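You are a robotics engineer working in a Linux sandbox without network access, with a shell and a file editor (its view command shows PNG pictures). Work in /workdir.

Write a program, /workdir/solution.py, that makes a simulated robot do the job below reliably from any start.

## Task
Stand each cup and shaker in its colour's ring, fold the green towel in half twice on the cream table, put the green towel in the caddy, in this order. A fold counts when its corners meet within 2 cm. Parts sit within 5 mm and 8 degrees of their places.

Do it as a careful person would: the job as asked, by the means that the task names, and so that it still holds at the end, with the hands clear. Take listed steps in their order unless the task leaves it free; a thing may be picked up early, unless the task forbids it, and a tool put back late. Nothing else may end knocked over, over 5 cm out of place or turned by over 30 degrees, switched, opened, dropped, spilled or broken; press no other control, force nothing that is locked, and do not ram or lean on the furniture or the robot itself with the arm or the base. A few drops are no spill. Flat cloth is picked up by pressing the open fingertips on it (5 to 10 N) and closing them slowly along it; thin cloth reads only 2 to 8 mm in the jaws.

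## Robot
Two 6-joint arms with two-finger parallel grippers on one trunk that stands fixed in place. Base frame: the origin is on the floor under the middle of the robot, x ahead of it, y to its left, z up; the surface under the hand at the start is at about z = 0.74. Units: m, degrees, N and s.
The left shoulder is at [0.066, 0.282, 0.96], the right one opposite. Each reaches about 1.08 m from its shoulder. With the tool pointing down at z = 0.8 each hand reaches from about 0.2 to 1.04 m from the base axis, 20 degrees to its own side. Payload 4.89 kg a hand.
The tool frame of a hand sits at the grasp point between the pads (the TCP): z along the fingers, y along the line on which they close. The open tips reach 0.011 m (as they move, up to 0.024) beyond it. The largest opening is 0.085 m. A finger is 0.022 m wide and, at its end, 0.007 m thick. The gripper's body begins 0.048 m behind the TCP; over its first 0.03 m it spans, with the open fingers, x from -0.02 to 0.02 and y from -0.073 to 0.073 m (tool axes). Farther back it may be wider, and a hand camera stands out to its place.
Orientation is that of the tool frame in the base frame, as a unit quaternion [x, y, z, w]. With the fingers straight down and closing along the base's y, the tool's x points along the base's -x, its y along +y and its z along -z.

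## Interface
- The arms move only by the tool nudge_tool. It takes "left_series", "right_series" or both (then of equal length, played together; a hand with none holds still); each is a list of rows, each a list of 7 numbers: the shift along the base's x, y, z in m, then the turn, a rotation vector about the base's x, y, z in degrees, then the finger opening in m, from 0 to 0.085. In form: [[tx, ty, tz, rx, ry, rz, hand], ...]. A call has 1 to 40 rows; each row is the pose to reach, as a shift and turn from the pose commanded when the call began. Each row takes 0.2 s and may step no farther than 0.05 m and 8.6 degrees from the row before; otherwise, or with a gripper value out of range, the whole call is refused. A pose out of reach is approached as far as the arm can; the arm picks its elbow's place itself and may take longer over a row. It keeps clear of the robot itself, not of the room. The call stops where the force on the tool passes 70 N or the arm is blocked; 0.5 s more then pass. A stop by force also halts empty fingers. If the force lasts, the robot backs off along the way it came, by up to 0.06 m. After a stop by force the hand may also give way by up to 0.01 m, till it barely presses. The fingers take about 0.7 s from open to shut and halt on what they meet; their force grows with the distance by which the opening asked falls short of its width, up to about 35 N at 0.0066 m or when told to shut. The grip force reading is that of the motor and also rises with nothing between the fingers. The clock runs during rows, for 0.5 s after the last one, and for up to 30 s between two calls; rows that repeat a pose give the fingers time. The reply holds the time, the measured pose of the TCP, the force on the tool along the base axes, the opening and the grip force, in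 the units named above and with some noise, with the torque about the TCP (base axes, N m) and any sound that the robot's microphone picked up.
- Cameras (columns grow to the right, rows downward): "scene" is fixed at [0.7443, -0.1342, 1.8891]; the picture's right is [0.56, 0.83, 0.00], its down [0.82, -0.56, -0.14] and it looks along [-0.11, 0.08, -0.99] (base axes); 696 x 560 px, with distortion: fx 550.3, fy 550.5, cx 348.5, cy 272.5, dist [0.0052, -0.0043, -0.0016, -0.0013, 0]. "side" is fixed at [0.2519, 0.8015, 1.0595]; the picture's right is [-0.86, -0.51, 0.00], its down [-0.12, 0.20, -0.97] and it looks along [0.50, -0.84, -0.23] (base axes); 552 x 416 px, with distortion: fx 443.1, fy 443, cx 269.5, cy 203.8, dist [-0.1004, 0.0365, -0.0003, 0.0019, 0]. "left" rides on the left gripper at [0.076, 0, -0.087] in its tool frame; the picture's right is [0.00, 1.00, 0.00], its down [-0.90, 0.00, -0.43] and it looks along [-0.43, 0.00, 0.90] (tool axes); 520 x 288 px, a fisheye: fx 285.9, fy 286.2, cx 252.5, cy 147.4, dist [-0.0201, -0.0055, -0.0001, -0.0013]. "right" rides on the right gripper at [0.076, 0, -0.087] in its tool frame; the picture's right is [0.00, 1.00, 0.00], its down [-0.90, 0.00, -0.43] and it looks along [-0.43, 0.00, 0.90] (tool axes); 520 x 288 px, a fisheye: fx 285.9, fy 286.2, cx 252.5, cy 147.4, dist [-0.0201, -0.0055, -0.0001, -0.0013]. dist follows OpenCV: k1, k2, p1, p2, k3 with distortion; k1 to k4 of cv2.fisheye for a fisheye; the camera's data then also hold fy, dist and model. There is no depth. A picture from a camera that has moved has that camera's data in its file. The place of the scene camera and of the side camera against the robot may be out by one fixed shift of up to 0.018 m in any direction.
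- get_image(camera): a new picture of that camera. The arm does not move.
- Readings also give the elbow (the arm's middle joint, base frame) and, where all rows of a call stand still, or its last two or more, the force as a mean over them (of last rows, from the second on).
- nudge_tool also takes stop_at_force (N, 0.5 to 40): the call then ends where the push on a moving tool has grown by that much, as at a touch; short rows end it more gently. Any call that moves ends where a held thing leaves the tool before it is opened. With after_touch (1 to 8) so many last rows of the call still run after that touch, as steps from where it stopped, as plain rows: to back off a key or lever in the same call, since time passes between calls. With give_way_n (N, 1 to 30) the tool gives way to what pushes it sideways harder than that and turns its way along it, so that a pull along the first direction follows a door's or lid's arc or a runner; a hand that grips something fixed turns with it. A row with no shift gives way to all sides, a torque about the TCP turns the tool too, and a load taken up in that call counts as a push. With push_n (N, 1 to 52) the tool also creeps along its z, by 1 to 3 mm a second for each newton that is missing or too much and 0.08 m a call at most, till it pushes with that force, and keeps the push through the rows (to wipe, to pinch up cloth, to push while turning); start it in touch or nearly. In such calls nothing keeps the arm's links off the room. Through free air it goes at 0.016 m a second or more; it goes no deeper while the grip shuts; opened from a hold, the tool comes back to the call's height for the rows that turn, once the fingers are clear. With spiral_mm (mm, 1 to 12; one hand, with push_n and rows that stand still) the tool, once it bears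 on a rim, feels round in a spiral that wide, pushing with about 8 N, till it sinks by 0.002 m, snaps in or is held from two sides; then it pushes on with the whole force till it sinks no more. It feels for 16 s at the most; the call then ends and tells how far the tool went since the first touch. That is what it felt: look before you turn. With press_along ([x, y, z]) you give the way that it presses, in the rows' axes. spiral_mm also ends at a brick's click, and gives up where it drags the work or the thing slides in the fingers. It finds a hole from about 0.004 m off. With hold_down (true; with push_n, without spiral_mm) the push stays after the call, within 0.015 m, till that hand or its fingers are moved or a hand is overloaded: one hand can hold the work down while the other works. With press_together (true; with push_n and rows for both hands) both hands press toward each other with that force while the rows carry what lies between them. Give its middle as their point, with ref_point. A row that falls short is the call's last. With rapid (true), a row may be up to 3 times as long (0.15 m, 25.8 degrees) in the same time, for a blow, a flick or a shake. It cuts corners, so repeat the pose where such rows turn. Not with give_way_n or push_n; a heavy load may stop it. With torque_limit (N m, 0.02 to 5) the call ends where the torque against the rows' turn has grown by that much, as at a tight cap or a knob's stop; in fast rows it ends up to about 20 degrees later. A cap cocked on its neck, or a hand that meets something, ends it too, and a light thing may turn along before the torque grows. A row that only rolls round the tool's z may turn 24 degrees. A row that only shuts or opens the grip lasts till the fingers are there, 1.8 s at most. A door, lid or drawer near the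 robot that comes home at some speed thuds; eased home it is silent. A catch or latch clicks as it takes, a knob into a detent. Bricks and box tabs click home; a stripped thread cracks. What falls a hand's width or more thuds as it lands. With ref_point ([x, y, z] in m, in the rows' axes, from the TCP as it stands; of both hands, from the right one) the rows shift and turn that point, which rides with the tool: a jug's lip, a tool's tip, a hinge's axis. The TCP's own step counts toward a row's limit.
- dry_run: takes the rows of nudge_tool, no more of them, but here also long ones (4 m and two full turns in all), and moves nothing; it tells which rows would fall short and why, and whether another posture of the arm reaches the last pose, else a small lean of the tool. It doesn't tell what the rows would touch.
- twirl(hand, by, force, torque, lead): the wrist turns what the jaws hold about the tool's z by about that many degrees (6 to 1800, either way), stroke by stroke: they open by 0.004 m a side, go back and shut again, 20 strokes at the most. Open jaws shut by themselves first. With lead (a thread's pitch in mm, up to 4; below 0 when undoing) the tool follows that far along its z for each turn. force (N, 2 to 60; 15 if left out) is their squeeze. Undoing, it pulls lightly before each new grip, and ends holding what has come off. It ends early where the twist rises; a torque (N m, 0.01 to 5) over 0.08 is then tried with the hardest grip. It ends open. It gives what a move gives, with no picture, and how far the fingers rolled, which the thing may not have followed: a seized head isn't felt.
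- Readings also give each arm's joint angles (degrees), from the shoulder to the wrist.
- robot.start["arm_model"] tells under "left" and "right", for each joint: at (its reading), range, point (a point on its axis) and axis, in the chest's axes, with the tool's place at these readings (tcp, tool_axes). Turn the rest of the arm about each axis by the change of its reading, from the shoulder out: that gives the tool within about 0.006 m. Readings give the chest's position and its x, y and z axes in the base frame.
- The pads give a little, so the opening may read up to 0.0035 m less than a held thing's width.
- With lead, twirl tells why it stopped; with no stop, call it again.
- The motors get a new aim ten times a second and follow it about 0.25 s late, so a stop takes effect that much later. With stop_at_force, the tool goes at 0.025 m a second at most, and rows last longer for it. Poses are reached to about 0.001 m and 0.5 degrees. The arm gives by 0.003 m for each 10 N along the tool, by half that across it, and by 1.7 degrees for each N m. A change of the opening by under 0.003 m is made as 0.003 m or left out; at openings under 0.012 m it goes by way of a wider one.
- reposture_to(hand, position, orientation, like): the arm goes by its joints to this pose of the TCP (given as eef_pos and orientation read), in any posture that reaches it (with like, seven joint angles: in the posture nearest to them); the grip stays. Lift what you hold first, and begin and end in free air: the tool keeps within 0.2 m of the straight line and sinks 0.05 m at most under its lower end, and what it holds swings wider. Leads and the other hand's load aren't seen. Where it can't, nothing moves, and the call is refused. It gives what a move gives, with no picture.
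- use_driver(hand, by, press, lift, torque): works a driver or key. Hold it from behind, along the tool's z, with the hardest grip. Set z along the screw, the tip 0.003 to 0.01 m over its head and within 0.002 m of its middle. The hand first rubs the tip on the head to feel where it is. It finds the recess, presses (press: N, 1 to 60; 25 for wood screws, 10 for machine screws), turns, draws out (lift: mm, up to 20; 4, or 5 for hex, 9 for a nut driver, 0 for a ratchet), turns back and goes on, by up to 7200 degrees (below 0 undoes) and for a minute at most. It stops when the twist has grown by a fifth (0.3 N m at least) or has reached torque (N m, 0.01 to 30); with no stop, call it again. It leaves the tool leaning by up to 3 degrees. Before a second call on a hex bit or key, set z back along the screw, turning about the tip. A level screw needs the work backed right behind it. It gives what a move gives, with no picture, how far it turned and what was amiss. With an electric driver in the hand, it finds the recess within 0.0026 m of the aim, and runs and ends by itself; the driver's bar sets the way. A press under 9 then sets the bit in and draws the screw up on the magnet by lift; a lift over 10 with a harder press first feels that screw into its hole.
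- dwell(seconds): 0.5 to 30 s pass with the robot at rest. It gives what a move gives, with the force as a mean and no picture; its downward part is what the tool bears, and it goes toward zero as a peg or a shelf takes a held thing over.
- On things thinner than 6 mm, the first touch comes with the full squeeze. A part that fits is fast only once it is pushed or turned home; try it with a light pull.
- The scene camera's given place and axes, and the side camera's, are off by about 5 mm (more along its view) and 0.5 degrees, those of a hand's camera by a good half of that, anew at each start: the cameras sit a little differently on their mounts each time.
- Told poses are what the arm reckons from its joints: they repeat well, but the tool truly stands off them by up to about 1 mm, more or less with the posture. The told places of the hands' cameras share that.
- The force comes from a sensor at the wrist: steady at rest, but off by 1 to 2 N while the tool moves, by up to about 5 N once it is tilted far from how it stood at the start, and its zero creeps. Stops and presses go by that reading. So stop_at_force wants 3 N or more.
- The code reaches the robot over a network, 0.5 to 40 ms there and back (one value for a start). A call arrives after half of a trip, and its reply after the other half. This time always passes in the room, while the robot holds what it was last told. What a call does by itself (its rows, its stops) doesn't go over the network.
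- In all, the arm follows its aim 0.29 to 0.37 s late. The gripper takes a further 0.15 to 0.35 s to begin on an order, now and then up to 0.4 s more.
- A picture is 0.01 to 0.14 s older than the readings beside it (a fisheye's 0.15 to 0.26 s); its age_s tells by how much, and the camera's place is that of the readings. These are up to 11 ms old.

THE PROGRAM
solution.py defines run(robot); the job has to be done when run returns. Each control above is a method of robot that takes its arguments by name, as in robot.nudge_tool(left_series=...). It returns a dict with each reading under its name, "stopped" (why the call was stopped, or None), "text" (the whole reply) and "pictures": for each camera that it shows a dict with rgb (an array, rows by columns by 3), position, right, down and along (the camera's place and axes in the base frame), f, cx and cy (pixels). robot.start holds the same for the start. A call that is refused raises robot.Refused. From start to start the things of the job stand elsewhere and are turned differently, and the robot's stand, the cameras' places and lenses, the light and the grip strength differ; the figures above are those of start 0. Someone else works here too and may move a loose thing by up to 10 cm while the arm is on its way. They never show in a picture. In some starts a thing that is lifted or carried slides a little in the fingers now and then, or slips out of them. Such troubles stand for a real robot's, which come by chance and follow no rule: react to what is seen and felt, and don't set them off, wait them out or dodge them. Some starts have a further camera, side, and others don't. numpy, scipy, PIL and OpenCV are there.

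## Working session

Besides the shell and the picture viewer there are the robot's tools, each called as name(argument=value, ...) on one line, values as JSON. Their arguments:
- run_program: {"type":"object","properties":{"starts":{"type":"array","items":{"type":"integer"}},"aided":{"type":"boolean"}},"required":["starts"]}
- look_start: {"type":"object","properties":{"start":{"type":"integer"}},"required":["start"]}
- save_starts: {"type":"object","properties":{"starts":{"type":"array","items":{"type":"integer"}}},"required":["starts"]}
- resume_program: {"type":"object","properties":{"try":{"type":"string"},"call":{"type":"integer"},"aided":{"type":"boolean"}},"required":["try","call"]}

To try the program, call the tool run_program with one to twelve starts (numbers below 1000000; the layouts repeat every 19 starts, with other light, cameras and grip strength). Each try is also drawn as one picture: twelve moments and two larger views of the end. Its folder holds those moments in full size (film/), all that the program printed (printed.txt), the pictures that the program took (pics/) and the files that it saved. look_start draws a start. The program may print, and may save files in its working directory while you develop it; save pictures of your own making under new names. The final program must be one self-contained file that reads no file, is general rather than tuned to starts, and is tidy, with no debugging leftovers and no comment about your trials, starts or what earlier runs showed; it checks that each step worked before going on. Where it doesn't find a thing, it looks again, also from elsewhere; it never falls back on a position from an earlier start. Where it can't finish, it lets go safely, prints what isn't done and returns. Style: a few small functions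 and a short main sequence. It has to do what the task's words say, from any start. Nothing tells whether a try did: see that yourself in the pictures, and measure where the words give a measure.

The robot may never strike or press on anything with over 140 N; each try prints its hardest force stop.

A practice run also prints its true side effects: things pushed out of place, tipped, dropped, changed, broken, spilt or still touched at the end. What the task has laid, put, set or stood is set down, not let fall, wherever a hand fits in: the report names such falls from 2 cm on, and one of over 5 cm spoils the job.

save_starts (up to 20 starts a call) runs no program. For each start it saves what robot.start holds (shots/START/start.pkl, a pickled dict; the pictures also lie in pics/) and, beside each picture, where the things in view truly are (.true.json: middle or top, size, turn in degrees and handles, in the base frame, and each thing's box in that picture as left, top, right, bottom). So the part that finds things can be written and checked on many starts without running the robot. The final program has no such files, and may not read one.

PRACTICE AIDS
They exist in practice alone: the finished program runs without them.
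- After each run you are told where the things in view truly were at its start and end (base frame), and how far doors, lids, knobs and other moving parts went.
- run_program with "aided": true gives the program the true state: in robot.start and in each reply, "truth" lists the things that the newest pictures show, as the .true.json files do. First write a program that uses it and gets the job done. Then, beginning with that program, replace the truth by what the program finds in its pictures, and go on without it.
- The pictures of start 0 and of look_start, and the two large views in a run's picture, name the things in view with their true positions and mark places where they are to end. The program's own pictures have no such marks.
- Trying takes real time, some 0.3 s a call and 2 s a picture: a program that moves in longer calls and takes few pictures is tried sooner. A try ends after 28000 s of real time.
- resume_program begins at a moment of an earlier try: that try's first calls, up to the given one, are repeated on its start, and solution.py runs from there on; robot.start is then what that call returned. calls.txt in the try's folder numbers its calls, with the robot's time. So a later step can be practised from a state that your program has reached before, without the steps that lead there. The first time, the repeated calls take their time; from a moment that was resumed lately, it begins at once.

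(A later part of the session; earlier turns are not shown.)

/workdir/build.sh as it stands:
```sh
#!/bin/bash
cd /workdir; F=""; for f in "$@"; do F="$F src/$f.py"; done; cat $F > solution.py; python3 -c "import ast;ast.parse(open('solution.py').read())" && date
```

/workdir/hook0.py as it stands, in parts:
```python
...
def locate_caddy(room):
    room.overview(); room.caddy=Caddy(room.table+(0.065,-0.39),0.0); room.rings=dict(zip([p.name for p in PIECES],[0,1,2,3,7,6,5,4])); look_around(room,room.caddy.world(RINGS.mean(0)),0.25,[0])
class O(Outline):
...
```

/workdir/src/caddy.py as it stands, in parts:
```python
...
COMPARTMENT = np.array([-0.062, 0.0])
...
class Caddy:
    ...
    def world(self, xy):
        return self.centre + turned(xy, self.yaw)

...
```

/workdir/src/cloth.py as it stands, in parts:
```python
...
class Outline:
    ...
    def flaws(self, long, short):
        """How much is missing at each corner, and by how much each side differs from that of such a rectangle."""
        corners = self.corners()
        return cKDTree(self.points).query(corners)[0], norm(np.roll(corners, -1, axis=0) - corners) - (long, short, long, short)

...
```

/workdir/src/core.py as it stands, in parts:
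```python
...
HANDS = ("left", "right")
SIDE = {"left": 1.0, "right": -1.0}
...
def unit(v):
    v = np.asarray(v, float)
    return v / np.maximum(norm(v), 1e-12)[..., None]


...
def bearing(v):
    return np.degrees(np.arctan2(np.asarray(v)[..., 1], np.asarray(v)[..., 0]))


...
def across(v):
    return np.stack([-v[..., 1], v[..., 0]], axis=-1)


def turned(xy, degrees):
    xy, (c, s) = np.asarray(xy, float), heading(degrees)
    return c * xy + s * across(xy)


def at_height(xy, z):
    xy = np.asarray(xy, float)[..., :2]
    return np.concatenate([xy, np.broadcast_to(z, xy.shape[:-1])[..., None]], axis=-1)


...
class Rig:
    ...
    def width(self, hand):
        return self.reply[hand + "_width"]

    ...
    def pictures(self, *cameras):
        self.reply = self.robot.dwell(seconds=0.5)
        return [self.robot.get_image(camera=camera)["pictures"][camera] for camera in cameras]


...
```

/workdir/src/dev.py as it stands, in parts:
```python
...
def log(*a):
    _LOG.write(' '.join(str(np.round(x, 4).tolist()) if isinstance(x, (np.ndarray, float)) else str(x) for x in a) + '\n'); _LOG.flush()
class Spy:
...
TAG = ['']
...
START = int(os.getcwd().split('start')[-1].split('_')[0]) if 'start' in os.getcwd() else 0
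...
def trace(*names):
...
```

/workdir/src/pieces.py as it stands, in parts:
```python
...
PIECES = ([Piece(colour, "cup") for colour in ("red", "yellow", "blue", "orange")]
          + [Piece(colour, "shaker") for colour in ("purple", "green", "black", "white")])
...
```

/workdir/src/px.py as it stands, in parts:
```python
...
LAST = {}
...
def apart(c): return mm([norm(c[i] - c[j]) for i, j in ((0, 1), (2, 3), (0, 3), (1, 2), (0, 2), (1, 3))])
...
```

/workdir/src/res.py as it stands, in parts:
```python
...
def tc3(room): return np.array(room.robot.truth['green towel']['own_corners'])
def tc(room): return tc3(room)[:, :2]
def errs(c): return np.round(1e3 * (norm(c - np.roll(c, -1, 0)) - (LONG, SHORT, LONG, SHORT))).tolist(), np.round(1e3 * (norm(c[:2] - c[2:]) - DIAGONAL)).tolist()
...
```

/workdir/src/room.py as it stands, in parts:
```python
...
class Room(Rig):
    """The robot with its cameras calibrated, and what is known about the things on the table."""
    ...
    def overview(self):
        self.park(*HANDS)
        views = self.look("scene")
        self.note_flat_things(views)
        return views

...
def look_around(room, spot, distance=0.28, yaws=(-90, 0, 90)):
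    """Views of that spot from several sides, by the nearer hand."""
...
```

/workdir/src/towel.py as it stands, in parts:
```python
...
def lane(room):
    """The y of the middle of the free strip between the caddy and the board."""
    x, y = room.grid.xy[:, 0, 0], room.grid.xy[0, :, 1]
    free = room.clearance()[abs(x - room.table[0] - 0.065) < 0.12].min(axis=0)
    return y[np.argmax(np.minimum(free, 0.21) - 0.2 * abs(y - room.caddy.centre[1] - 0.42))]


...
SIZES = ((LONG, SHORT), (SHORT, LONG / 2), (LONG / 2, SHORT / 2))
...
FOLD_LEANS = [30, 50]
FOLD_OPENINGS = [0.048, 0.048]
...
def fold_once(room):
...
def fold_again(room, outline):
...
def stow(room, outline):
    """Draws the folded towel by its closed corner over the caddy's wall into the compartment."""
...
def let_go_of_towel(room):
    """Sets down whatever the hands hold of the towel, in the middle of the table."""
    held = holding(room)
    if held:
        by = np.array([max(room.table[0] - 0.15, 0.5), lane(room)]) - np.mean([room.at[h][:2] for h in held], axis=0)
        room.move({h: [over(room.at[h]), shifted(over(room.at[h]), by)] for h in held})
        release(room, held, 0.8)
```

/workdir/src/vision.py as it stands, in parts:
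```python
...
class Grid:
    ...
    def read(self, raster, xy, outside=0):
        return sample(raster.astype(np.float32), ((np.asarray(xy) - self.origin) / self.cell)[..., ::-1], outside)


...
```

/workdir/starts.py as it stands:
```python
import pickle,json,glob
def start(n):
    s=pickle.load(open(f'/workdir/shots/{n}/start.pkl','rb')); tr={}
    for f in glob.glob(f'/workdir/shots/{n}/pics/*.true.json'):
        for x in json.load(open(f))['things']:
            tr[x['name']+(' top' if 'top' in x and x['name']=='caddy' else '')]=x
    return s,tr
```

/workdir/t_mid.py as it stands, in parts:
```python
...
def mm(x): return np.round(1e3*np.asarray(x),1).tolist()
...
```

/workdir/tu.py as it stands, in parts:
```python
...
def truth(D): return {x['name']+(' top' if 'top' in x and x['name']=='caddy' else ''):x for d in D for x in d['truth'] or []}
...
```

```bash
cd /workdir && cat > src/exp13.py <<'EOF'
IDX = {s: i for i, s in enumerate([0, 1, 3, 4, 5, 6, 9, 11, 13, 15, 17, 18])}.get(START, 0)
FOLD_LEANS[1] = (30, 52)[IDX % 2]
FOLD_OPENINGS[1] = (0.046, 0.051)[IDX // 2 % 2]
FORCE = {0: IDX in (4,), 1: IDX in (1, 6, 11)}
class Enough(Exception): pass
def EVEN(room, folds, drawn, sides, spots, verdict):
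    u = -across(unit(spots['left'] - spots['right'])); c = tc(room); v = across(u)
    if folds == 0: true = [np.sort((c[np.argsort(-SIDE[h] * c @ v)[:2]] - spots[h]) @ u) for h in HANDS]; was = [np.sort((LAST['c'][np.argsort(-SIDE[h] * LAST['c'] @ v)[:2]] - spots[h]) @ u) for h in HANDS]
    else: true, was = [(c - spots['left']) @ u], [(LAST['c'] - spots['left']) @ u]
    log('RES tent', folds, verdict, 'w', mm([room.width(h) for h in HANDS]), 'drawn', mm(drawn), 'true was', mm(was), 'now', mm(true), 'drawn', mm(abs(np.array(was)) - abs(np.array(true))))
    if FORCE[folds]: FORCE[folds] = False; return False
    return verdict
_look = look_at_towel
def look_at_towel(room, xy, hands=HANDS):
    if room.reply['t'] > 420: raise Enough()
    o = _look(room, xy, hands); LAST['c'] = tc(room); return o
_shaped = is_shaped
def is_shaped(outline, folds, tolerance, flap=0.0):
    r = _shaped(outline, folds, tolerance, flap); c = tc3(ROOM[0])
    log('STATE', folds, r, 'area %.2f' % (outline.area / np.prod(SIZES[folds])), *map(mm, outline.flaws(*SIZES[folds])), 'true', apart(c) if folds else errs(c[:, :2])[0], 'z', mm(c[:, 2] - 0.741))
    return r or (folds > 0 and max(apart(c)[:2]) < 45)
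_turn = turn_abreast
def turn_abreast(room, goal):
    _turn(room, goal)
    if 'doubled' in TAG[0]:
        room.pictures('scene', *HANDS); c = tc3(room); m = (room.at['left'][:3] + room.at['right'][:3]) / 2
        way = bearing(room.at['left'] - room.at['right']) - 90
        log('NOTE hang', [mm(np.append(turned(p[:2] - m[:2], -way), p[2] - m[2])) for p in c])
def BEFORE_RELEASE(room, way):
    room.pictures('scene', *HANDS); c = tc(room); m = (room.at['left'][:2] + room.at['right'][:2]) / 2
    log('NOTE laid', [mm(turned(p - m, -way)) for p in c], np.round(room.at['left'][3:5]), np.round(room.at['right'][3:5]))
trace('lift_by_middle', 'smooth', 'checked', 'let_go_of_towel')
ROOM = []
def run(robot):
    room = Room(Spy(robot)); ROOM.append(room); room.overview(); pickle.dump((room.table, room.white, room.mount), open('room.pkl', 'wb')); locate_caddy(room)
    log('VAR', FOLD_LEANS, FOLD_OPENINGS, FORCE)
    while room.reply['t'] < 230:
        try:
            TAG[0] = 'T'
            stow(room, fold_again(room, fold_once(room)))
            TAG[0] = 'T end'; look_around(room, room.caddy.world(COMPARTMENT), 0.28, [0, 90]); c = tc3(room); log('STOW', apart(c), mm(c - c.mean(0)))
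            return
        except Mishap as e:
            log('MISHAP', e); let_go_of_towel(room)
        except Enough: return
EOF
./build.sh core vision pieces caddy move plan room handle cloth towel dev res tr px exp13; cat hook0.py
```

```text
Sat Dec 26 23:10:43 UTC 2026
import time
_play=Rig.play; BAD=[]
def play(s,hands,rows,options):
    for i,h in enumerate(hands):
        c,rad,reach,roll=arm_shape(h,rows[:,i]); x,y,z=np.moveaxis(c-at_height(s.table,TABLE_Z),-1,0); wall=(np.minimum(0.4-x,y+0.6)-rad).min()
        if wall<0.005 or reach.min()<0.002 or reach.max()>0.66 or roll.max()>168: BAD.append('%s %s wall %.3f reach %.3f %.3f roll %.0f %s'%(TAG[0][-30:],h,wall,reach.min(),reach.max(),roll.max(),np.round(rows[-1,i],2)))
    return _play(s,hands,rows,options)
Rig.play=play
Room.look=lambda s,*c:[View(s.robot.start['pictures']['scene'],s.white['scene'])]
Caddy.fitted=lambda s,v:(s,1.0)
def locate_caddy(room):
    room.overview(); room.caddy=Caddy(room.table+(0.065,-0.39),0.0); room.rings=dict(zip([p.name for p in PIECES],[0,1,2,3,7,6,5,4])); look_around(room,room.caddy.world(RINGS.mean(0)),0.25,[0])
class O(Outline):
    def __init__(s, centre, size, yaw, table):
        s.grid=grid=Grid(table, TABLE_HALF+0.02, 0.002); xy=turned(grid.xy-centre,-yaw)
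        s.mask=(abs(xy)<np.array(size)/2).all(-1).astype(np.uint8); s.green=(s.mask*(abs((xy[...,0]+0.02)%0.08-0.02)>0.004)).astype(np.float32)
        c=max(cv2.findContours(s.mask,cv2.RETR_EXTERNAL,cv2.CHAIN_APPROX_NONE)[0],key=cv2.contourArea); s.rim=grid.xy[c[:,0,1],c[:,0,0]]; s.points=grid.xy[s.mask>0]; s.area=len(s.points)*4e-6; s.centre=s.points.mean(0)
```

```bash
cd /workdir && cat > hooks.py <<'EOF'
exec(open('/workdir/hook0.py').read())
def run(robot):
    global look_at_towel, EVEN
    room=Room(Spy(robot)); ROOM.append(room); locate_caddy(room); room.placed={p.name for p in PIECES}; TAG[0]='T'; board=room.board.copy(); y=lane(room)
    SH=[SIZES[0],0]; FOLD_LEANS[1]=52
    _lat=look_at_towel
    def look_at_towel(room,xy,hands=HANDS):
        try: _lat(room,xy,hands)
        except Mishap: pass
        room.board=board
        o=O(np.array(xy),SH[0],SH[1],room.table); c=np.array(xy)+np.array([turned(np.array(SH[0])*k/2,SH[1]) for k in ((1,1),(-1,1),(-1,-1),(1,-1))])
        own=c if SH[0]==SIZES[0] else c[[0,0,1,1]]
        room.robot.note=lambda o:None
        room.robot.truth['green towel']=dict(own_corners=at_height(own,0.741).tolist(),corners=at_height(c,0.741).tolist()); LAST['c']=own; return o
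    _l=Room.look; Room.look=lambda s,*c:_l(s)*len(c)
    _ld=lay_doubled; _e=EVEN; seq=[False,True,False,True]
    def EVEN(*a): _e(*a); return seq.pop(0)
    def ld(room,folds):
        SH[:]=[SIZES[folds+1],(45,90)[folds]]; return _ld(room,folds)
    globals()['lay_doubled']=ld; globals()['spread']=lambda room:np.array([0.62,y])
    stow(room,fold_again(room,fold_once(room)))
    print(room.reply['t']); [print('   ',b) for b in BAD[:8]]; os.system("grep -E 'laid|STATE' log.txt")
EOF
for n in 0 3 7 6 13 15 18; do echo "-- $n"; python3 t_fake.py $n "$(cat hooks.py)" 2>&1 | tail -12 | cut -c1-200 | grep -v STATE; done; python3 - <<'EOF'
from starts import start
for n in range(19):
    s,t=start(n); print(n,t['cream table'].get('top') or t['cream table'].get('centre'),end='; ')
EOF
```

```text
-- 0
NOTE laid [[-11, 327], [-345, -7], [-110, -242], [224, 92]] [17.0, -19.0] [21.0, -21.0]
NOTE laid [[46, 201], [46, 201], [-189, -34], [-189, -34]] [52.0, 0.0] [52.0, 0.0]
188.09999999999985
-- 3
NOTE laid [[-11, 327], [-345, -7], [-110, -242], [224, 92]] [2.0, -16.0] [21.0, -21.0]
NOTE laid [[46, 201], [46, 201], [-189, -34], [-189, -34]] [52.0, 0.0] [52.0, 0.0]
187.69999999999982
-- 7
NOTE laid [[-11, 327], [-345, -7], [-110, -242], [224, 92]] [21.0, -21.0] [21.0, -21.0]
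NOTE laid [[46, 201], [46, 201], [-189, -34], [-189, -34]] [52.0, 0.0] [52.0, 0.0]
187.69999999999982
-- 6
NOTE laid [[-11, 327], [-345, -7], [-110, -242], [224, 92]] [6.0, 5.0] [21.0, -21.0]
NOTE laid [[46, 201], [46, 201], [-189, -34], [-189, -34]] [52.0, 0.0] [52.0, 0.0]
188.09999999999985
-- 13
NOTE laid [[-50, 288], [-384, -46], [-149, -281], [185, 53]] [-7.0, 7.0] [21.0, -21.0]
NOTE laid [[46, 201], [46, 201], [-189, -34], [-189, -34]] [42.0, 3.0] [52.0, 0.0]
186.69999999999982
-- 15
NOTE laid [[-11, 327], [-345, -7], [-110, -242], [224, 92]] [4.0, -4.0] [21.0, -21.0]
NOTE laid [[46, 201], [46, 201], [-189, -34], [-189, -34]] [52.0, 0.0] [52.0, 0.0]
187.89999999999984
-- 18
NOTE laid [[-11, 327], [-345, -7], [-110, -242], [224, 92]] [11.0, -11.0] [21.0, -21.0]
NOTE laid [[46, 201], [46, 201], [-189, -34], [-189, -34]] [52.0, 0.0] [52.0, 0.0]
187.89999999999984
0 [0.639, -0.039, 0.74]; 1 [0.639, -0.039, 0.74]; 2 [0.589, -0.139, 0.74]; 3 [0.639, -0.139, 0.74]; 4 [0.639, -0.139, 0.74]; 5 [0.639, -0.039, 0.74]; 6 [0.639, -0.189, 0.74]; 7 [0.589, 0.011, 0.74]; 8 [0.639, -0.039, 0.74]; 9 [0.589, 0.011, 0.74]; 10 [0.589, 0.011, 0.74]; 11 [0.689, 0.011, 0.74]; 12 [0.689, -0.089, 0.74]; 13 [0.739, -0.189, 0.74]; 14 [0.689, -0.039, 0.74]; 15 [0.589, -0.189, 0.74]; 16 [0.689, 0.011, 0.74]; 17 [0.589, -0.089, 0.74]; 18 [0.639, -0.089, 0.74]; 
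```

run_program(starts=[0,1,3,4,5,6,9,11,13,15,17,18], aided=true)

```text
start 0: the program ran to its end; ended at 266 s after 157 calls; force stops 0; side effects: none; picture: runs/027_start0/film.png
truly, at the start (base frame, m): red picnic cup middle [0.746, 0.391, 0.783], turned -90.0 degrees; yellow picnic cup middle [0.576, 0.391, 0.783], turned -90.0 degrees; blue picnic cup middle [0.885, 0.379, 0.78], turned 60.0 degrees; orange picnic cup middle [0.661, 0.391, 0.783], turned -90.0 degrees; salt shaker middle [0.726, 0.213, 0.756], turned -1.0 degrees; pepper shaker middle [0.842, 0.274, 0.784], turned 76.0 degrees; herb shaker middle [0.576, 0.306, 0.784], turned -90.0 degrees; spice shaker middle [0.778, 0.325, 0.784], turned 13.0 degrees; green towel middle [0.666, 0.052, 0.762], its own corners [[0.666, 0.12, 0.741], [0.765, -0.012, 0.743], [0.693, 0.018, 0.794], [0.605, 0.182, 0.741]], 24% lying open; cream table top [0.639, -0.039, 0.74], turned 90.0 degrees; caddy top [0.642, -0.429, 0.746], turned -90.0 degrees; cup board middle [0.704, 0.351, 0.744], turned -90.0 degrees; caddy middle [0.704, -0.429, 0.758], turned -90.0 degrees; green outlet valve middle [0.689, 0.665, 0.757], turned -90.0 degrees
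truly, at the end (base frame, m): red picnic cup middle [0.746, 0.391, 0.783], turned -90.0 degrees; yellow picnic cup middle [0.576, 0.391, 0.783], turned -90.0 degrees; blue picnic cup middle [0.885, 0.379, 0.78], turned 60.0 degrees; orange picnic cup middle [0.661, 0.391, 0.783], turned -90.0 degrees; salt shaker middle [0.726, 0.213, 0.756], turned -1.0 degrees; pepper shaker middle [0.842, 0.274, 0.784], turned 76.0 degrees; herb shaker middle [0.576, 0.306, 0.784], turned -90.0 degrees; spice shaker middle [0.778, 0.325, 0.784], turned 13.0 degrees; green towel middle [0.645, -0.449, 0.751], its own corners [[0.553, -0.348, 0.752], [0.549, -0.346, 0.749], [0.551, -0.343, 0.747], [0.565, -0.333, 0.747]], 25% lying open; cream table top [0.639, -0.039, 0.74], turned 90.0 degrees; caddy top [0.642, -0.429, 0.746], turned -90.0 degrees; caddy middle [0.704, -0.429, 0.758], turned -90.0 degrees; cup board middle [0.704, 0.351, 0.744], turned -90.0 degrees; green outlet valve middle [0.689, 0.665, 0.757], turned -90.0 degrees

start 1: the program ran to its end; ended at 252 s after 136 calls; force stops 0; side effects: none; picture: runs/027_start1/film.png
truly, at the start (base frame, m): red picnic cup middle [0.777, 0.386, 0.783], turned -91.0 degrees; yellow picnic cup middle [0.607, 0.389, 0.783], turned -91.0 degrees; blue picnic cup middle [0.862, 0.384, 0.783], turned -91.0 degrees; orange picnic cup middle [0.698, 0.363, 0.783], turned 80.0 degrees; salt shaker middle [0.691, 0.303, 0.784], turned -91.0 degrees; pepper shaker middle [0.864, 0.27, 0.784], turned -142.0 degrees; herb shaker middle [0.632, 0.297, 0.784], turned -155.0 degrees; spice shaker middle [0.796, 0.312, 0.784], turned 156.0 degrees; green towel middle [0.699, -0.051, 0.763], its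 own corners [[0.741, 0.027, 0.741], [0.79, -0.123, 0.742], [0.714, -0.108, 0.81], [0.62, 0.071, 0.742]], 24% lying open; cream table top [0.639, -0.039, 0.74], turned 90.0 degrees; caddy top [0.642, -0.429, 0.746], turned -90.0 degrees; cup board middle [0.734, 0.347, 0.744], turned -91.0 degrees; caddy middle [0.704, -0.429, 0.758], turned -90.0 degrees
truly, at the end (base frame, m): red picnic cup middle [0.777, 0.386, 0.783], turned -91.0 degrees; yellow picnic cup middle [0.607, 0.389, 0.783], turned -91.0 degrees; blue picnic cup middle [0.862, 0.384, 0.783], turned -91.0 degrees; orange picnic cup middle [0.698, 0.363, 0.783], turned 80.0 degrees; salt shaker middle [0.691, 0.303, 0.784], turned -91.0 degrees; pepper shaker middle [0.864, 0.27, 0.784], turned -142.0 degrees; herb shaker middle [0.632, 0.297, 0.784], turned -155.0 degrees; spice shaker middle [0.796, 0.312, 0.784], turned 156.0 degrees; green towel middle [0.559, -0.007, 0.746], its own corners [[0.439, -0.119, 0.743], [0.359, -0.032, 0.741], [0.602, 0.198, 0.741], [0.683, 0.107, 0.743]], 40% lying open; cream table top [0.639, -0.039, 0.74], turned 90.0 degrees; caddy top [0.642, -0.429, 0.746], turned -90.0 degrees; cup board middle [0.734, 0.347, 0.744], turned -91.0 degrees; caddy middle [0.704, -0.429, 0.758], turned -90.0 degrees

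start 3: the program ran to its end; ended at 289 s after 161 calls; force stops 0; side effects: none; picture: runs/027_start3/film.png
truly, at the start (base frame, m): red picnic cup middle [0.744, 0.344, 0.781], turned 112.0 degrees; yellow picnic cup middle [0.576, 0.343, 0.781], turned 170.0 degrees; blue picnic cup middle [0.864, 0.287, 0.783], turned -81.0 degrees; orange picnic cup middle [0.661, 0.291, 0.783], turned -90.0 degrees; salt shaker middle [0.627, 0.222, 0.784], turned -13.0 degrees; pepper shaker middle [0.831, 0.206, 0.784], turned -90.0 degrees; herb shaker middle [0.592, 0.115, 0.756], turned 0.0 degrees; spice shaker middle [0.78, 0.112, 0.756], turned -178.0 degrees; green towel middle [0.731, -0.136, 0.762], its own corners [[0.741, -0.062, 0.746], [0.825, -0.203, 0.746], [0.761, -0.186, 0.793], [0.697, -0.008, 0.741]], 22% lying open; cream table top [0.639, -0.139, 0.74], turned 90.0 degrees; caddy top [0.642, -0.529, 0.746], turned -90.0 degrees; cup board middle [0.704, 0.251, 0.744], turned -90.0 degrees; caddy middle [0.704, -0.529, 0.758], turned -90.0 degrees
truly, at the end (base frame, m): red picnic cup middle [0.744, 0.344, 0.781], turned 112.0 degrees; yellow picnic cup middle [0.576, 0.343, 0.781], turned 170.0 degrees; blue picnic cup middle [0.864, 0.287, 0.783], turned -81.0 degrees; orange picnic cup middle [0.661, 0.291, 0.783], turned -90.0 degrees; salt shaker middle [0.627, 0.222, 0.784], turned -13.0 degrees; pepper shaker middle [0.831, 0.206, 0.784], turned -90.0 degrees; herb shaker middle [0.617, 0.115, 0.756], turned 180.0 degrees; spice shaker middle [0.78, 0.112, 0.756], turned -178.0 degrees; green towel middle [0.648, -0.562, 0.752], its own corners [[0.553, -0.456, 0.749], [0.57, -0.446, 0.747], [0.568, -0.452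, 0.755], [0.552, -0.458, 0.751]], 25% lying open; cream table top [0.639, -0.139, 0.74], turned 90.0 degrees; caddy top [0.642, -0.529, 0.746], turned -90.0 degrees; caddy middle [0.704, -0.529, 0.758], turned -90.0 degrees; cup board middle [0.704, 0.251, 0.744], turned -90.0 degrees; green outlet valve middle [0.689, 0.565, 0.757], turned -90.0 degrees

start 4: the program ran to its end; ended at 326 s after 173 calls; force stops 0; side effects: none; picture: runs/027_start4/film.png
truly, at the start (base frame, m): red picnic cup middle [0.746, 0.291, 0.783], turned -90.0 degrees; yellow picnic cup middle [0.576, 0.291, 0.783], turned -90.0 degrees; blue picnic cup middle [0.854, 0.274, 0.783], turned -73.0 degrees; orange picnic cup middle [0.661, 0.291, 0.783], turned -90.0 degrees; salt shaker middle [0.635, 0.118, 0.756], turned 180.0 degrees; pepper shaker middle [0.863, 0.12, 0.756], turned 0.0 degrees; herb shaker middle [0.535, 0.096, 0.776], turned -54.0 degrees; spice shaker middle [0.7, 0.209, 0.784], turned 36.0 degrees; green towel middle [0.712, -0.085, 0.762], its own corners [[0.694, -0.012, 0.748], [0.825, -0.098, 0.743], [0.756, -0.181, 0.759], [0.578, -0.002, 0.741]], 24% lying open; cream table top [0.639, -0.139, 0.74], turned 90.0 degrees; caddy top [0.642, -0.529, 0.746], turned -90.0 degrees; caddy middle [0.704, -0.529, 0.758], turned -90.0 degrees; cup board middle [0.704, 0.251, 0.744], turned -90.0 degrees
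truly, at the end (base frame, m): red picnic cup middle [0.746, 0.291, 0.783], turned -90.0 degrees; yellow picnic cup middle [0.576, 0.291, 0.783], turned -90.0 degrees; blue picnic cup middle [0.854, 0.274, 0.783], turned -73.0 degrees; orange picnic cup middle [0.661, 0.291, 0.783], turned -90.0 degrees; salt shaker middle [0.635, 0.118, 0.756], turned 180.0 degrees; pepper shaker middle [0.863, 0.12, 0.756], turned 0.0 degrees; herb shaker middle [0.535, 0.096, 0.776], turned -54.0 degrees; spice shaker middle [0.7, 0.209, 0.784], turned 36.0 degrees; green towel middle [0.639, -0.547, 0.75], its own corners [[0.55, -0.438, 0.747], [0.569, -0.423, 0.747], [0.566, -0.434, 0.761], [0.55, -0.439, 0.749]], 27% lying open; cream table top [0.639, -0.139, 0.74], turned 90.0 degrees; caddy top [0.642, -0.529, 0.746], turned -90.0 degrees; caddy middle [0.704, -0.529, 0.758], turned -90.0 degrees; cup board middle [0.704, 0.251, 0.744], turned -90.0 degrees; green outlet valve middle [0.689, 0.565, 0.757], turned -90.0 degrees

start 5: the program ran to its end; ended at 381 s after 209 calls; force stops 0; side effects: none; picture: runs/027_start5/film.png
truly, at the start (base frame, m): red picnic cup middle [0.745, 0.447, 0.78], turned -172.0 degrees; yellow picnic cup middle [0.621, 0.416, 0.783], turned 117.0 degrees; blue picnic cup middle [0.842, 0.447, 0.78], turned 84.0 degrees; orange picnic cup middle [0.731, 0.355, 0.783], turned 177.0 degrees; salt shaker middle [0.798, 0.376, 0.784], turned -165.0 degrees; pepper shaker middle [0.803, 0.211, 0.756], turned 1.0 degrees; herb shaker middle [0.482, 0.288, 0.756], turned -90.0 degrees; spice shaker middle [0.737, 0.225, 0.756], turned 2.0 degrees; green towel middle [0.708, -0.006, 0.759], its own corners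 [[0.734, 0.066, 0.741], [0.815, -0.035, 0.745], [0.74, -0.05, 0.791], [0.621, 0.097, 0.742]], 24% lying open; cream table top [0.639, -0.039, 0.74], turned 90.0 degrees; caddy top [0.642, -0.429, 0.746], turned -90.0 degrees; cup board middle [0.704, 0.351, 0.744], turned -90.0 degrees; green outlet valve middle [0.689, 0.665, 0.757], turned -90.0 degrees; chrome valve cover middle [0.759, 0.665, 0.759], turned -90.0 degrees
truly, at the end (base frame, m): red picnic cup middle [0.745, 0.447, 0.78], turned -172.0 degrees; yellow picnic cup middle [0.621, 0.416, 0.783], turned 117.0 degrees; blue picnic cup middle [0.842, 0.447, 0.78], turned 84.0 degrees; orange picnic cup middle [0.731, 0.355, 0.783], turned 177.0 degrees; salt shaker middle [0.798, 0.376, 0.784], turned -165.0 degrees; pepper shaker middle [0.803, 0.211, 0.756], turned 1.0 degrees; herb shaker middle [0.482, 0.288, 0.756], turned -90.0 degrees; spice shaker middle [0.737, 0.225, 0.756], turned 2.0 degrees; green towel middle [0.649, -0.443, 0.75], its own corners [[0.569, -0.332, 0.756], [0.562, -0.331, 0.75], [0.562, -0.33, 0.749], [0.582, -0.321, 0.752]], 26% lying open; cream table top [0.639, -0.039, 0.74], turned 90.0 degrees; caddy top [0.642, -0.429, 0.746], turned -90.0 degrees; caddy middle [0.704, -0.429, 0.758], turned -90.0 degrees; cup board middle [0.704, 0.351, 0.744], turned -90.0 degrees

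start 6: the program ran to its end; ended at 245 s after 142 calls; force stops 0; side effects: none; picture: runs/027_start6/film.png
truly, at the start (base frame, m): red picnic cup middle [0.752, 0.282, 0.783], turned 172.0 degrees; yellow picnic cup middle [0.597, 0.222, 0.783], turned -82.0 degrees; blue picnic cup middle [0.849, 0.259, 0.783], turned -82.0 degrees; orange picnic cup middle [0.681, 0.234, 0.783], turned -82.0 degrees; salt shaker middle [0.72, 0.123, 0.784], turned 34.0 degrees; pepper shaker middle [0.877, 0.199, 0.784], turned 68.0 degrees; herb shaker middle [0.78, 0.209, 0.784], turned -1.0 degrees; spice shaker middle [0.812, 0.161, 0.784], turned -55.0 degrees; green towel middle [0.725, -0.101, 0.762], its own corners [[0.782, -0.037, 0.741], [0.8, -0.18, 0.745], [0.739, -0.14, 0.799], [0.705, 0.039, 0.741]], 24% lying open; cream table top [0.639, -0.189, 0.74], turned 90.0 degrees; caddy top [0.642, -0.579, 0.746], turned -90.0 degrees; caddy middle [0.704, -0.579, 0.758], turned -90.0 degrees
truly, at the end (base frame, m): red picnic cup middle [0.752, 0.282, 0.783], turned 172.0 degrees; yellow picnic cup middle [0.597, 0.222, 0.783], turned -82.0 degrees; blue picnic cup middle [0.849, 0.259, 0.783], turned -82.0 degrees; orange picnic cup middle [0.681, 0.234, 0.783], turned -82.0 degrees; salt shaker middle [0.72, 0.123, 0.784], turned 34.0 degrees; pepper shaker middle [0.877, 0.199, 0.784], turned 68.0 degrees; herb shaker middle [0.78, 0.209, 0.784], turned -1.0 degrees; spice shaker middle [0.812, 0.161, 0.784], turned -55.0 degrees; green towel middle [0.445, -0.182, 0.752], its own corners [[0.383, -0.049, 0.744], [0.315, -0.161, 0.742], [0.346, -0.119, 0.741], [0.395, -0.046, 0.741]], 28% lying open; cream table top [0.639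, -0.189, 0.74], turned 90.0 degrees; caddy top [0.642, -0.579, 0.746], turned -90.0 degrees; cup board middle [0.729, 0.201, 0.744], turned -82.0 degrees

start 9: the program ran to its end; ended at 259 s after 136 calls; force stops 1, the hardest at 72 N; side effects: picnic towel is still touched; picture: runs/027_start9/film.png
truly, at the start (base frame, m): red picnic cup middle [0.695, 0.433, 0.783], turned -87.0 degrees; yellow picnic cup middle [0.525, 0.425, 0.783], turned -87.0 degrees; blue picnic cup middle [0.829, 0.475, 0.781], turned 171.0 degrees; orange picnic cup middle [0.603, 0.463, 0.783], turned -147.0 degrees; salt shaker middle [0.583, 0.34, 0.784], turned 91.0 degrees; pepper shaker middle [0.805, 0.372, 0.784], turned -115.0 degrees; herb shaker middle [0.529, 0.34, 0.784], turned -87.0 degrees; spice shaker middle [0.666, 0.344, 0.784], turned 165.0 degrees; green towel middle [0.657, 0.007, 0.762], its own corners [[0.661, 0.093, 0.741], [0.773, -0.023, 0.744], [0.706, -0.024, 0.791], [0.544, 0.117, 0.741]], 25% lying open; cream table top [0.589, 0.011, 0.74], turned 90.0 degrees; caddy top [0.592, -0.379, 0.746], turned -90.0 degrees; cup board middle [0.655, 0.391, 0.744], turned -87.0 degrees; green outlet valve middle [0.639, 0.715, 0.757], turned -90.0 degrees; chrome valve cover middle [0.709, 0.715, 0.759], turned -90.0 degrees
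truly, at the end (base frame, m): red picnic cup middle [0.695, 0.433, 0.783], turned -87.0 degrees; yellow picnic cup middle [0.525, 0.425, 0.783], turned -87.0 degrees; blue picnic cup middle [0.829, 0.475, 0.781], turned 171.0 degrees; orange picnic cup middle [0.603, 0.463, 0.783], turned -147.0 degrees; salt shaker middle [0.583, 0.34, 0.784], turned 91.0 degrees; pepper shaker middle [0.805, 0.372, 0.784], turned -115.0 degrees; herb shaker middle [0.529, 0.34, 0.784], turned -87.0 degrees; spice shaker middle [0.666, 0.344, 0.784], turned 165.0 degrees; green towel middle [0.506, 0.067, 0.891], its own corners [[0.469, -0.1, 0.988], [0.361, -0.014, 0.741], [0.571, 0.246, 0.741], [0.489, 0.214, 0.975]], 26% lying open; cream table top [0.589, 0.011, 0.74], turned 90.0 degrees; caddy top [0.592, -0.379, 0.746], turned -90.0 degrees; cup board middle [0.655, 0.391, 0.744], turned -87.0 degrees; caddy middle [0.654, -0.379, 0.758], turned -90.0 degrees

start 11: the program ran to its end; ended at 321 s after 180 calls; force stops 1, the hardest at 70 N; side effects: none; picture: runs/027_start11/film.png
truly, at the start (base frame, m): red picnic cup middle [0.82, 0.471, 0.783], turned -138.0 degrees; yellow picnic cup middle [0.628, 0.439, 0.783], turned -89.0 degrees; blue picnic cup middle [0.917, 0.481, 0.783], turned -18.0 degrees; orange picnic cup middle [0.713, 0.441, 0.783], turned -89.0 degrees; salt shaker middle [0.692, 0.264, 0.756], turned 179.0 degrees; pepper shaker middle [0.865, 0.381, 0.784], turned 66.0 degrees; herb shaker middle [0.708, 0.379, 0.784], turned -110.0 degrees; spice shaker middle [0.766, 0.369, 0.784], turned -79.0 degrees; green towel middle [0.738, 0.013, 0.762], its own corners [[0.73, 0.093, 0.75], [0.852, 0.001, 0.743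], [0.794, -0.029, 0.793], [0.619, 0.103, 0.741]], 24% lying open; cream table top [0.689, 0.011, 0.74], turned 90.0 degrees; caddy top [0.692, -0.379, 0.746], turned -90.0 degrees; cup board middle [0.757, 0.401, 0.744], turned -89.0 degrees; caddy middle [0.754, -0.379, 0.758], turned -90.0 degrees; green outlet valve middle [0.739, 0.715, 0.757], turned -90.0 degrees; chrome valve cover middle [0.809, 0.715, 0.759], turned -90.0 degrees; yellow ball cage middle [0.739, 0.795, 0.759], turned -90.0 degrees
truly, at the end (base frame, m): red picnic cup middle [0.82, 0.471, 0.783], turned -138.0 degrees; yellow picnic cup middle [0.628, 0.439, 0.783], turned -89.0 degrees; blue picnic cup middle [0.917, 0.481, 0.783], turned -18.0 degrees; orange picnic cup middle [0.713, 0.441, 0.783], turned -89.0 degrees; salt shaker middle [0.692, 0.264, 0.756], turned 179.0 degrees; pepper shaker middle [0.865, 0.381, 0.784], turned 66.0 degrees; herb shaker middle [0.708, 0.379, 0.784], turned -110.0 degrees; spice shaker middle [0.766, 0.369, 0.784], turned -79.0 degrees; green towel middle [0.566, 0.05, 0.743], its own corners [[0.37, -0.005, 0.741], [0.367, 0.006, 0.746], [0.589, 0.244, 0.742], [0.591, 0.236, 0.741]], 48% lying open; cream table top [0.689, 0.011, 0.74], turned 90.0 degrees; caddy top [0.692, -0.379, 0.746], turned -90.0 degrees; cup board middle [0.757, 0.401, 0.744], turned -89.0 degrees

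start 13: the program ran to its end; ended at 244 s after 116 calls; force stops 0; side effects: none; picture: runs/027_start13/film.png
truly, at the start (base frame, m): red picnic cup middle [0.863, 0.195, 0.783], turned -108.0 degrees; yellow picnic cup middle [0.716, 0.298, 0.781], turned 87.0 degrees; blue picnic cup middle [0.96, 0.195, 0.783], turned -67.0 degrees; orange picnic cup middle [0.782, 0.221, 0.783], turned -108.0 degrees; salt shaker middle [0.726, 0.168, 0.784], turned -7.0 degrees; pepper shaker middle [0.625, 0.093, 0.756], turned -18.0 degrees; herb shaker middle [0.784, 0.129, 0.784], turned -180.0 degrees; spice shaker middle [0.689, 0.127, 0.784], turned 79.0 degrees; green towel middle [0.798, -0.204, 0.763], its own corners [[0.803, -0.128, 0.741], [0.911, -0.25, 0.743], [0.806, -0.22, 0.797], [0.715, -0.073, 0.741]], 26% lying open; cream table top [0.739, -0.189, 0.74], turned 90.0 degrees; caddy top [0.742, -0.579, 0.746], turned -90.0 degrees; cup board middle [0.81, 0.17, 0.744], turned -108.0 degrees
truly, at the end (base frame, m): red picnic cup middle [0.863, 0.195, 0.783], turned -108.0 degrees; yellow picnic cup middle [0.716, 0.298, 0.781], turned 87.0 degrees; blue picnic cup middle [0.96, 0.195, 0.783], turned -67.0 degrees; orange picnic cup middle [0.782, 0.221, 0.783], turned -108.0 degrees; salt shaker middle [0.726, 0.168, 0.784], turned -7.0 degrees; pepper shaker middle [0.646, 0.087, 0.756], turned -18.0 degrees; herb shaker middle [0.784, 0.129, 0.784], turned -180.0 degrees; spice shaker middle [0.689, 0.127, 0.784], turned 79.0 degrees; green towel middle [0.618, -0.156, 0.745], its own corners [[0.769, -0.021, 0.743], [0.388, -0.006, 0.741], [0.412, -0.134, 0.743], [0.818, -0.297, 0.741]], 66% lying open; cream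 table top [0.739, -0.189, 0.74], turned 90.0 degrees; caddy top [0.742, -0.579, 0.746], turned -90.0 degrees; cup board middle [0.81, 0.17, 0.744], turned -108.0 degrees

start 15: the program ran to its end; ended at 295 s after 162 calls; force stops 0; side effects: none; picture: runs/027_start15/film.png
truly, at the start (base frame, m): red picnic cup middle [0.696, 0.241, 0.783], turned -90.0 degrees; yellow picnic cup middle [0.526, 0.241, 0.783], turned -90.0 degrees; blue picnic cup middle [0.786, 0.279, 0.783], turned -106.0 degrees; orange picnic cup middle [0.611, 0.241, 0.783], turned -90.0 degrees; salt shaker middle [0.584, 0.143, 0.784], turned -25.0 degrees; pepper shaker middle [0.877, 0.181, 0.756], turned -89.0 degrees; herb shaker middle [0.681, 0.18, 0.784], turned -6.0 degrees; spice shaker middle [0.7, 0.061, 0.756], turned 0.0 degrees; green towel middle [0.642, -0.162, 0.763], its own corners [[0.692, -0.101, 0.741], [0.713, -0.262, 0.744], [0.642, -0.201, 0.808], [0.671, -0.01, 0.741]], 26% lying open; cream table top [0.589, -0.189, 0.74], turned 90.0 degrees; caddy top [0.592, -0.579, 0.746], turned -90.0 degrees; cup board middle [0.654, 0.201, 0.744], turned -90.0 degrees; caddy middle [0.654, -0.579, 0.758], turned -90.0 degrees
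truly, at the end (base frame, m): red picnic cup middle [0.696, 0.241, 0.783], turned -90.0 degrees; yellow picnic cup middle [0.526, 0.241, 0.783], turned -90.0 degrees; blue picnic cup middle [0.786, 0.279, 0.783], turned -106.0 degrees; orange picnic cup middle [0.611, 0.241, 0.783], turned -90.0 degrees; salt shaker middle [0.584, 0.143, 0.784], turned -25.0 degrees; pepper shaker middle [0.877, 0.181, 0.756], turned -89.0 degrees; herb shaker middle [0.681, 0.18, 0.784], turned -6.0 degrees; spice shaker middle [0.7, 0.061, 0.756], turned 0.0 degrees; green towel middle [0.604, -0.592, 0.751], its own corners [[0.514, -0.483, 0.748], [0.534, -0.47, 0.747], [0.523, -0.483, 0.759], [0.514, -0.485, 0.75]], 26% lying open; cream table top [0.589, -0.189, 0.74], turned 90.0 degrees; caddy top [0.592, -0.579, 0.746], turned -90.0 degrees; caddy middle [0.654, -0.579, 0.758], turned -90.0 degrees; cup board middle [0.654, 0.201, 0.744], turned -90.0 degrees; green outlet valve middle [0.639, 0.515, 0.757], turned -90.0 degrees; chrome valve cover middle [0.709, 0.515, 0.759], turned -90.0 degrees; yellow ball cage middle [0.639, 0.595, 0.759], turned -90.0 degrees

start 17: the program ran to its end; ended at 293 s after 159 calls; force stops 0; side effects: none; picture: runs/027_start17/film.png
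truly, at the start (base frame, m): red picnic cup middle [0.804, 0.231, 0.783], turned 40.0 degrees; yellow picnic cup middle [0.53, 0.365, 0.783], turned 92.0 degrees; blue picnic cup middle [0.832, 0.336, 0.781], turned -83.0 degrees; orange picnic cup middle [0.611, 0.341, 0.783], turned -90.0 degrees; salt shaker middle [0.644, 0.259, 0.784], turned 55.0 degrees; pepper shaker middle [0.726, 0.167, 0.756], turned -1.0 degrees; herb shaker middle [0.562, 0.246, 0.784], turned -162.0 degrees; spice shaker middle [0.439, 0.242, 0.756], turned 90.0 degrees; green towel middle [0.657, -0.046, 0.763], its own corners [[0.651, 0.027, 0.741], [0.771, -0.084, 0.744], [0.692, -0.078, 0.8], [0.536, 0.056, 0.741]], 26% lying open; cream table top [0.589, -0.089, 0.74], turned 90.0 degrees; caddy top [0.592, -0.479, 0.746], turned -90.0 degrees; cup board middle [0.654, 0.301, 0.744], turned -90.0 degrees; caddy middle [0.654, -0.479, 0.758], turned -90.0 degrees; green outlet valve middle [0.639, 0.615, 0.757], turned -90.0 degrees
truly, at the end (base frame, m): red picnic cup middle [0.804, 0.231, 0.783], turned 40.0 degrees; yellow picnic cup middle [0.53, 0.365, 0.783], turned 92.0 degrees; blue picnic cup middle [0.832, 0.336, 0.781], turned -83.0 degrees; orange picnic cup middle [0.611, 0.341, 0.783], turned -90.0 degrees; salt shaker middle [0.644, 0.259, 0.784], turned 55.0 degrees; pepper shaker middle [0.726, 0.167, 0.756], turned -1.0 degrees; herb shaker middle [0.562, 0.246, 0.784], turned -162.0 degrees; spice shaker middle [0.439, 0.22, 0.756], turned -90.0 degrees; green towel middle [0.601, -0.49, 0.75], its own corners [[0.53, -0.374, 0.754], [0.521, -0.374, 0.75], [0.52, -0.375, 0.748], [0.535, -0.366, 0.747]], 26% lying open; cream table top [0.589, -0.089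, 0.74], turned 90.0 degrees; caddy top [0.592, -0.479, 0.746], turned -90.0 degrees; caddy middle [0.654, -0.479, 0.758], turned -90.0 degrees; cup board middle [0.654, 0.301, 0.744], turned -90.0 degrees; green outlet valve middle [0.639, 0.615, 0.757], turned -90.0 degrees; chrome valve cover middle [0.709, 0.615, 0.759], turned -90.0 degrees; yellow ball cage middle [0.639, 0.695, 0.759], turned -90.0 degrees

start 18: the program ran to its end; ended at 303 s after 176 calls; force stops 0; side effects: none; picture: runs/027_start18/film.png
truly, at the start (base frame, m): red picnic cup middle [0.792, 0.348, 0.783], turned -86.0 degrees; yellow picnic cup middle [0.622, 0.336, 0.783], turned -86.0 degrees; blue picnic cup middle [0.877, 0.354, 0.783], turned -86.0 degrees; orange picnic cup middle [0.714, 0.37, 0.783], turned 17.0 degrees; salt shaker middle [0.885, 0.179, 0.756], turned 6.0 degrees; pepper shaker middle [0.853, 0.285, 0.784], turned -85.0 degrees; herb shaker middle [0.603, 0.238, 0.784], turned -141.0 degrees; spice shaker middle [0.775, 0.257, 0.784], turned 176.0 degrees; green towel middle [0.729, -0.004, 0.762], its own corners [[0.798, 0.04, 0.766], [0.796, -0.101, 0.743], [0.74, -0.066, 0.791], [0.713, 0.144, 0.741]], 23% lying open; cream table top [0.639, -0.089, 0.74], turned 90.0 degrees; caddy top [0.642, -0.479, 0.746], turned -90.0 degrees; cup board middle [0.753, 0.305, 0.744], turned -86.0 degrees; caddy middle [0.704, -0.479, 0.758], turned -90.0 degrees; green outlet valve middle [0.689, 0.615, 0.757], turned -90.0 degrees; chrome valve cover middle [0.759, 0.615, 0.759], turned -90.0 degrees
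truly, at the end (base frame, m): red picnic cup middle [0.792, 0.348, 0.783], turned -86.0 degrees; yellow picnic cup middle [0.622, 0.336, 0.783], turned -86.0 degrees; blue picnic cup middle [0.877, 0.354, 0.783], turned -86.0 degrees; orange picnic cup middle [0.714, 0.37, 0.783], turned 17.0 degrees; salt shaker middle [0.885, 0.179, 0.756], turned 6.0 degrees; pepper shaker middle [0.853, 0.285, 0.784], turned -85.0 degrees; herb shaker middle [0.603, 0.238, 0.784], turned -141.0 degrees; spice shaker middle [0.775, 0.257, 0.784], turned 176.0 degrees; green towel middle [0.465, -0.058, 0.749], its own corners [[0.387, 0.055, 0.743], [0.42, 0.037, 0.741], [0.384, 0.001, 0.746], [0.381, 0.051, 0.741]], 24% lying open; cream table top [0.639, -0.089, 0.74], turned 90.0 degrees; caddy top [0.642, -0.479, 0.746], turned -90.0 degrees
```

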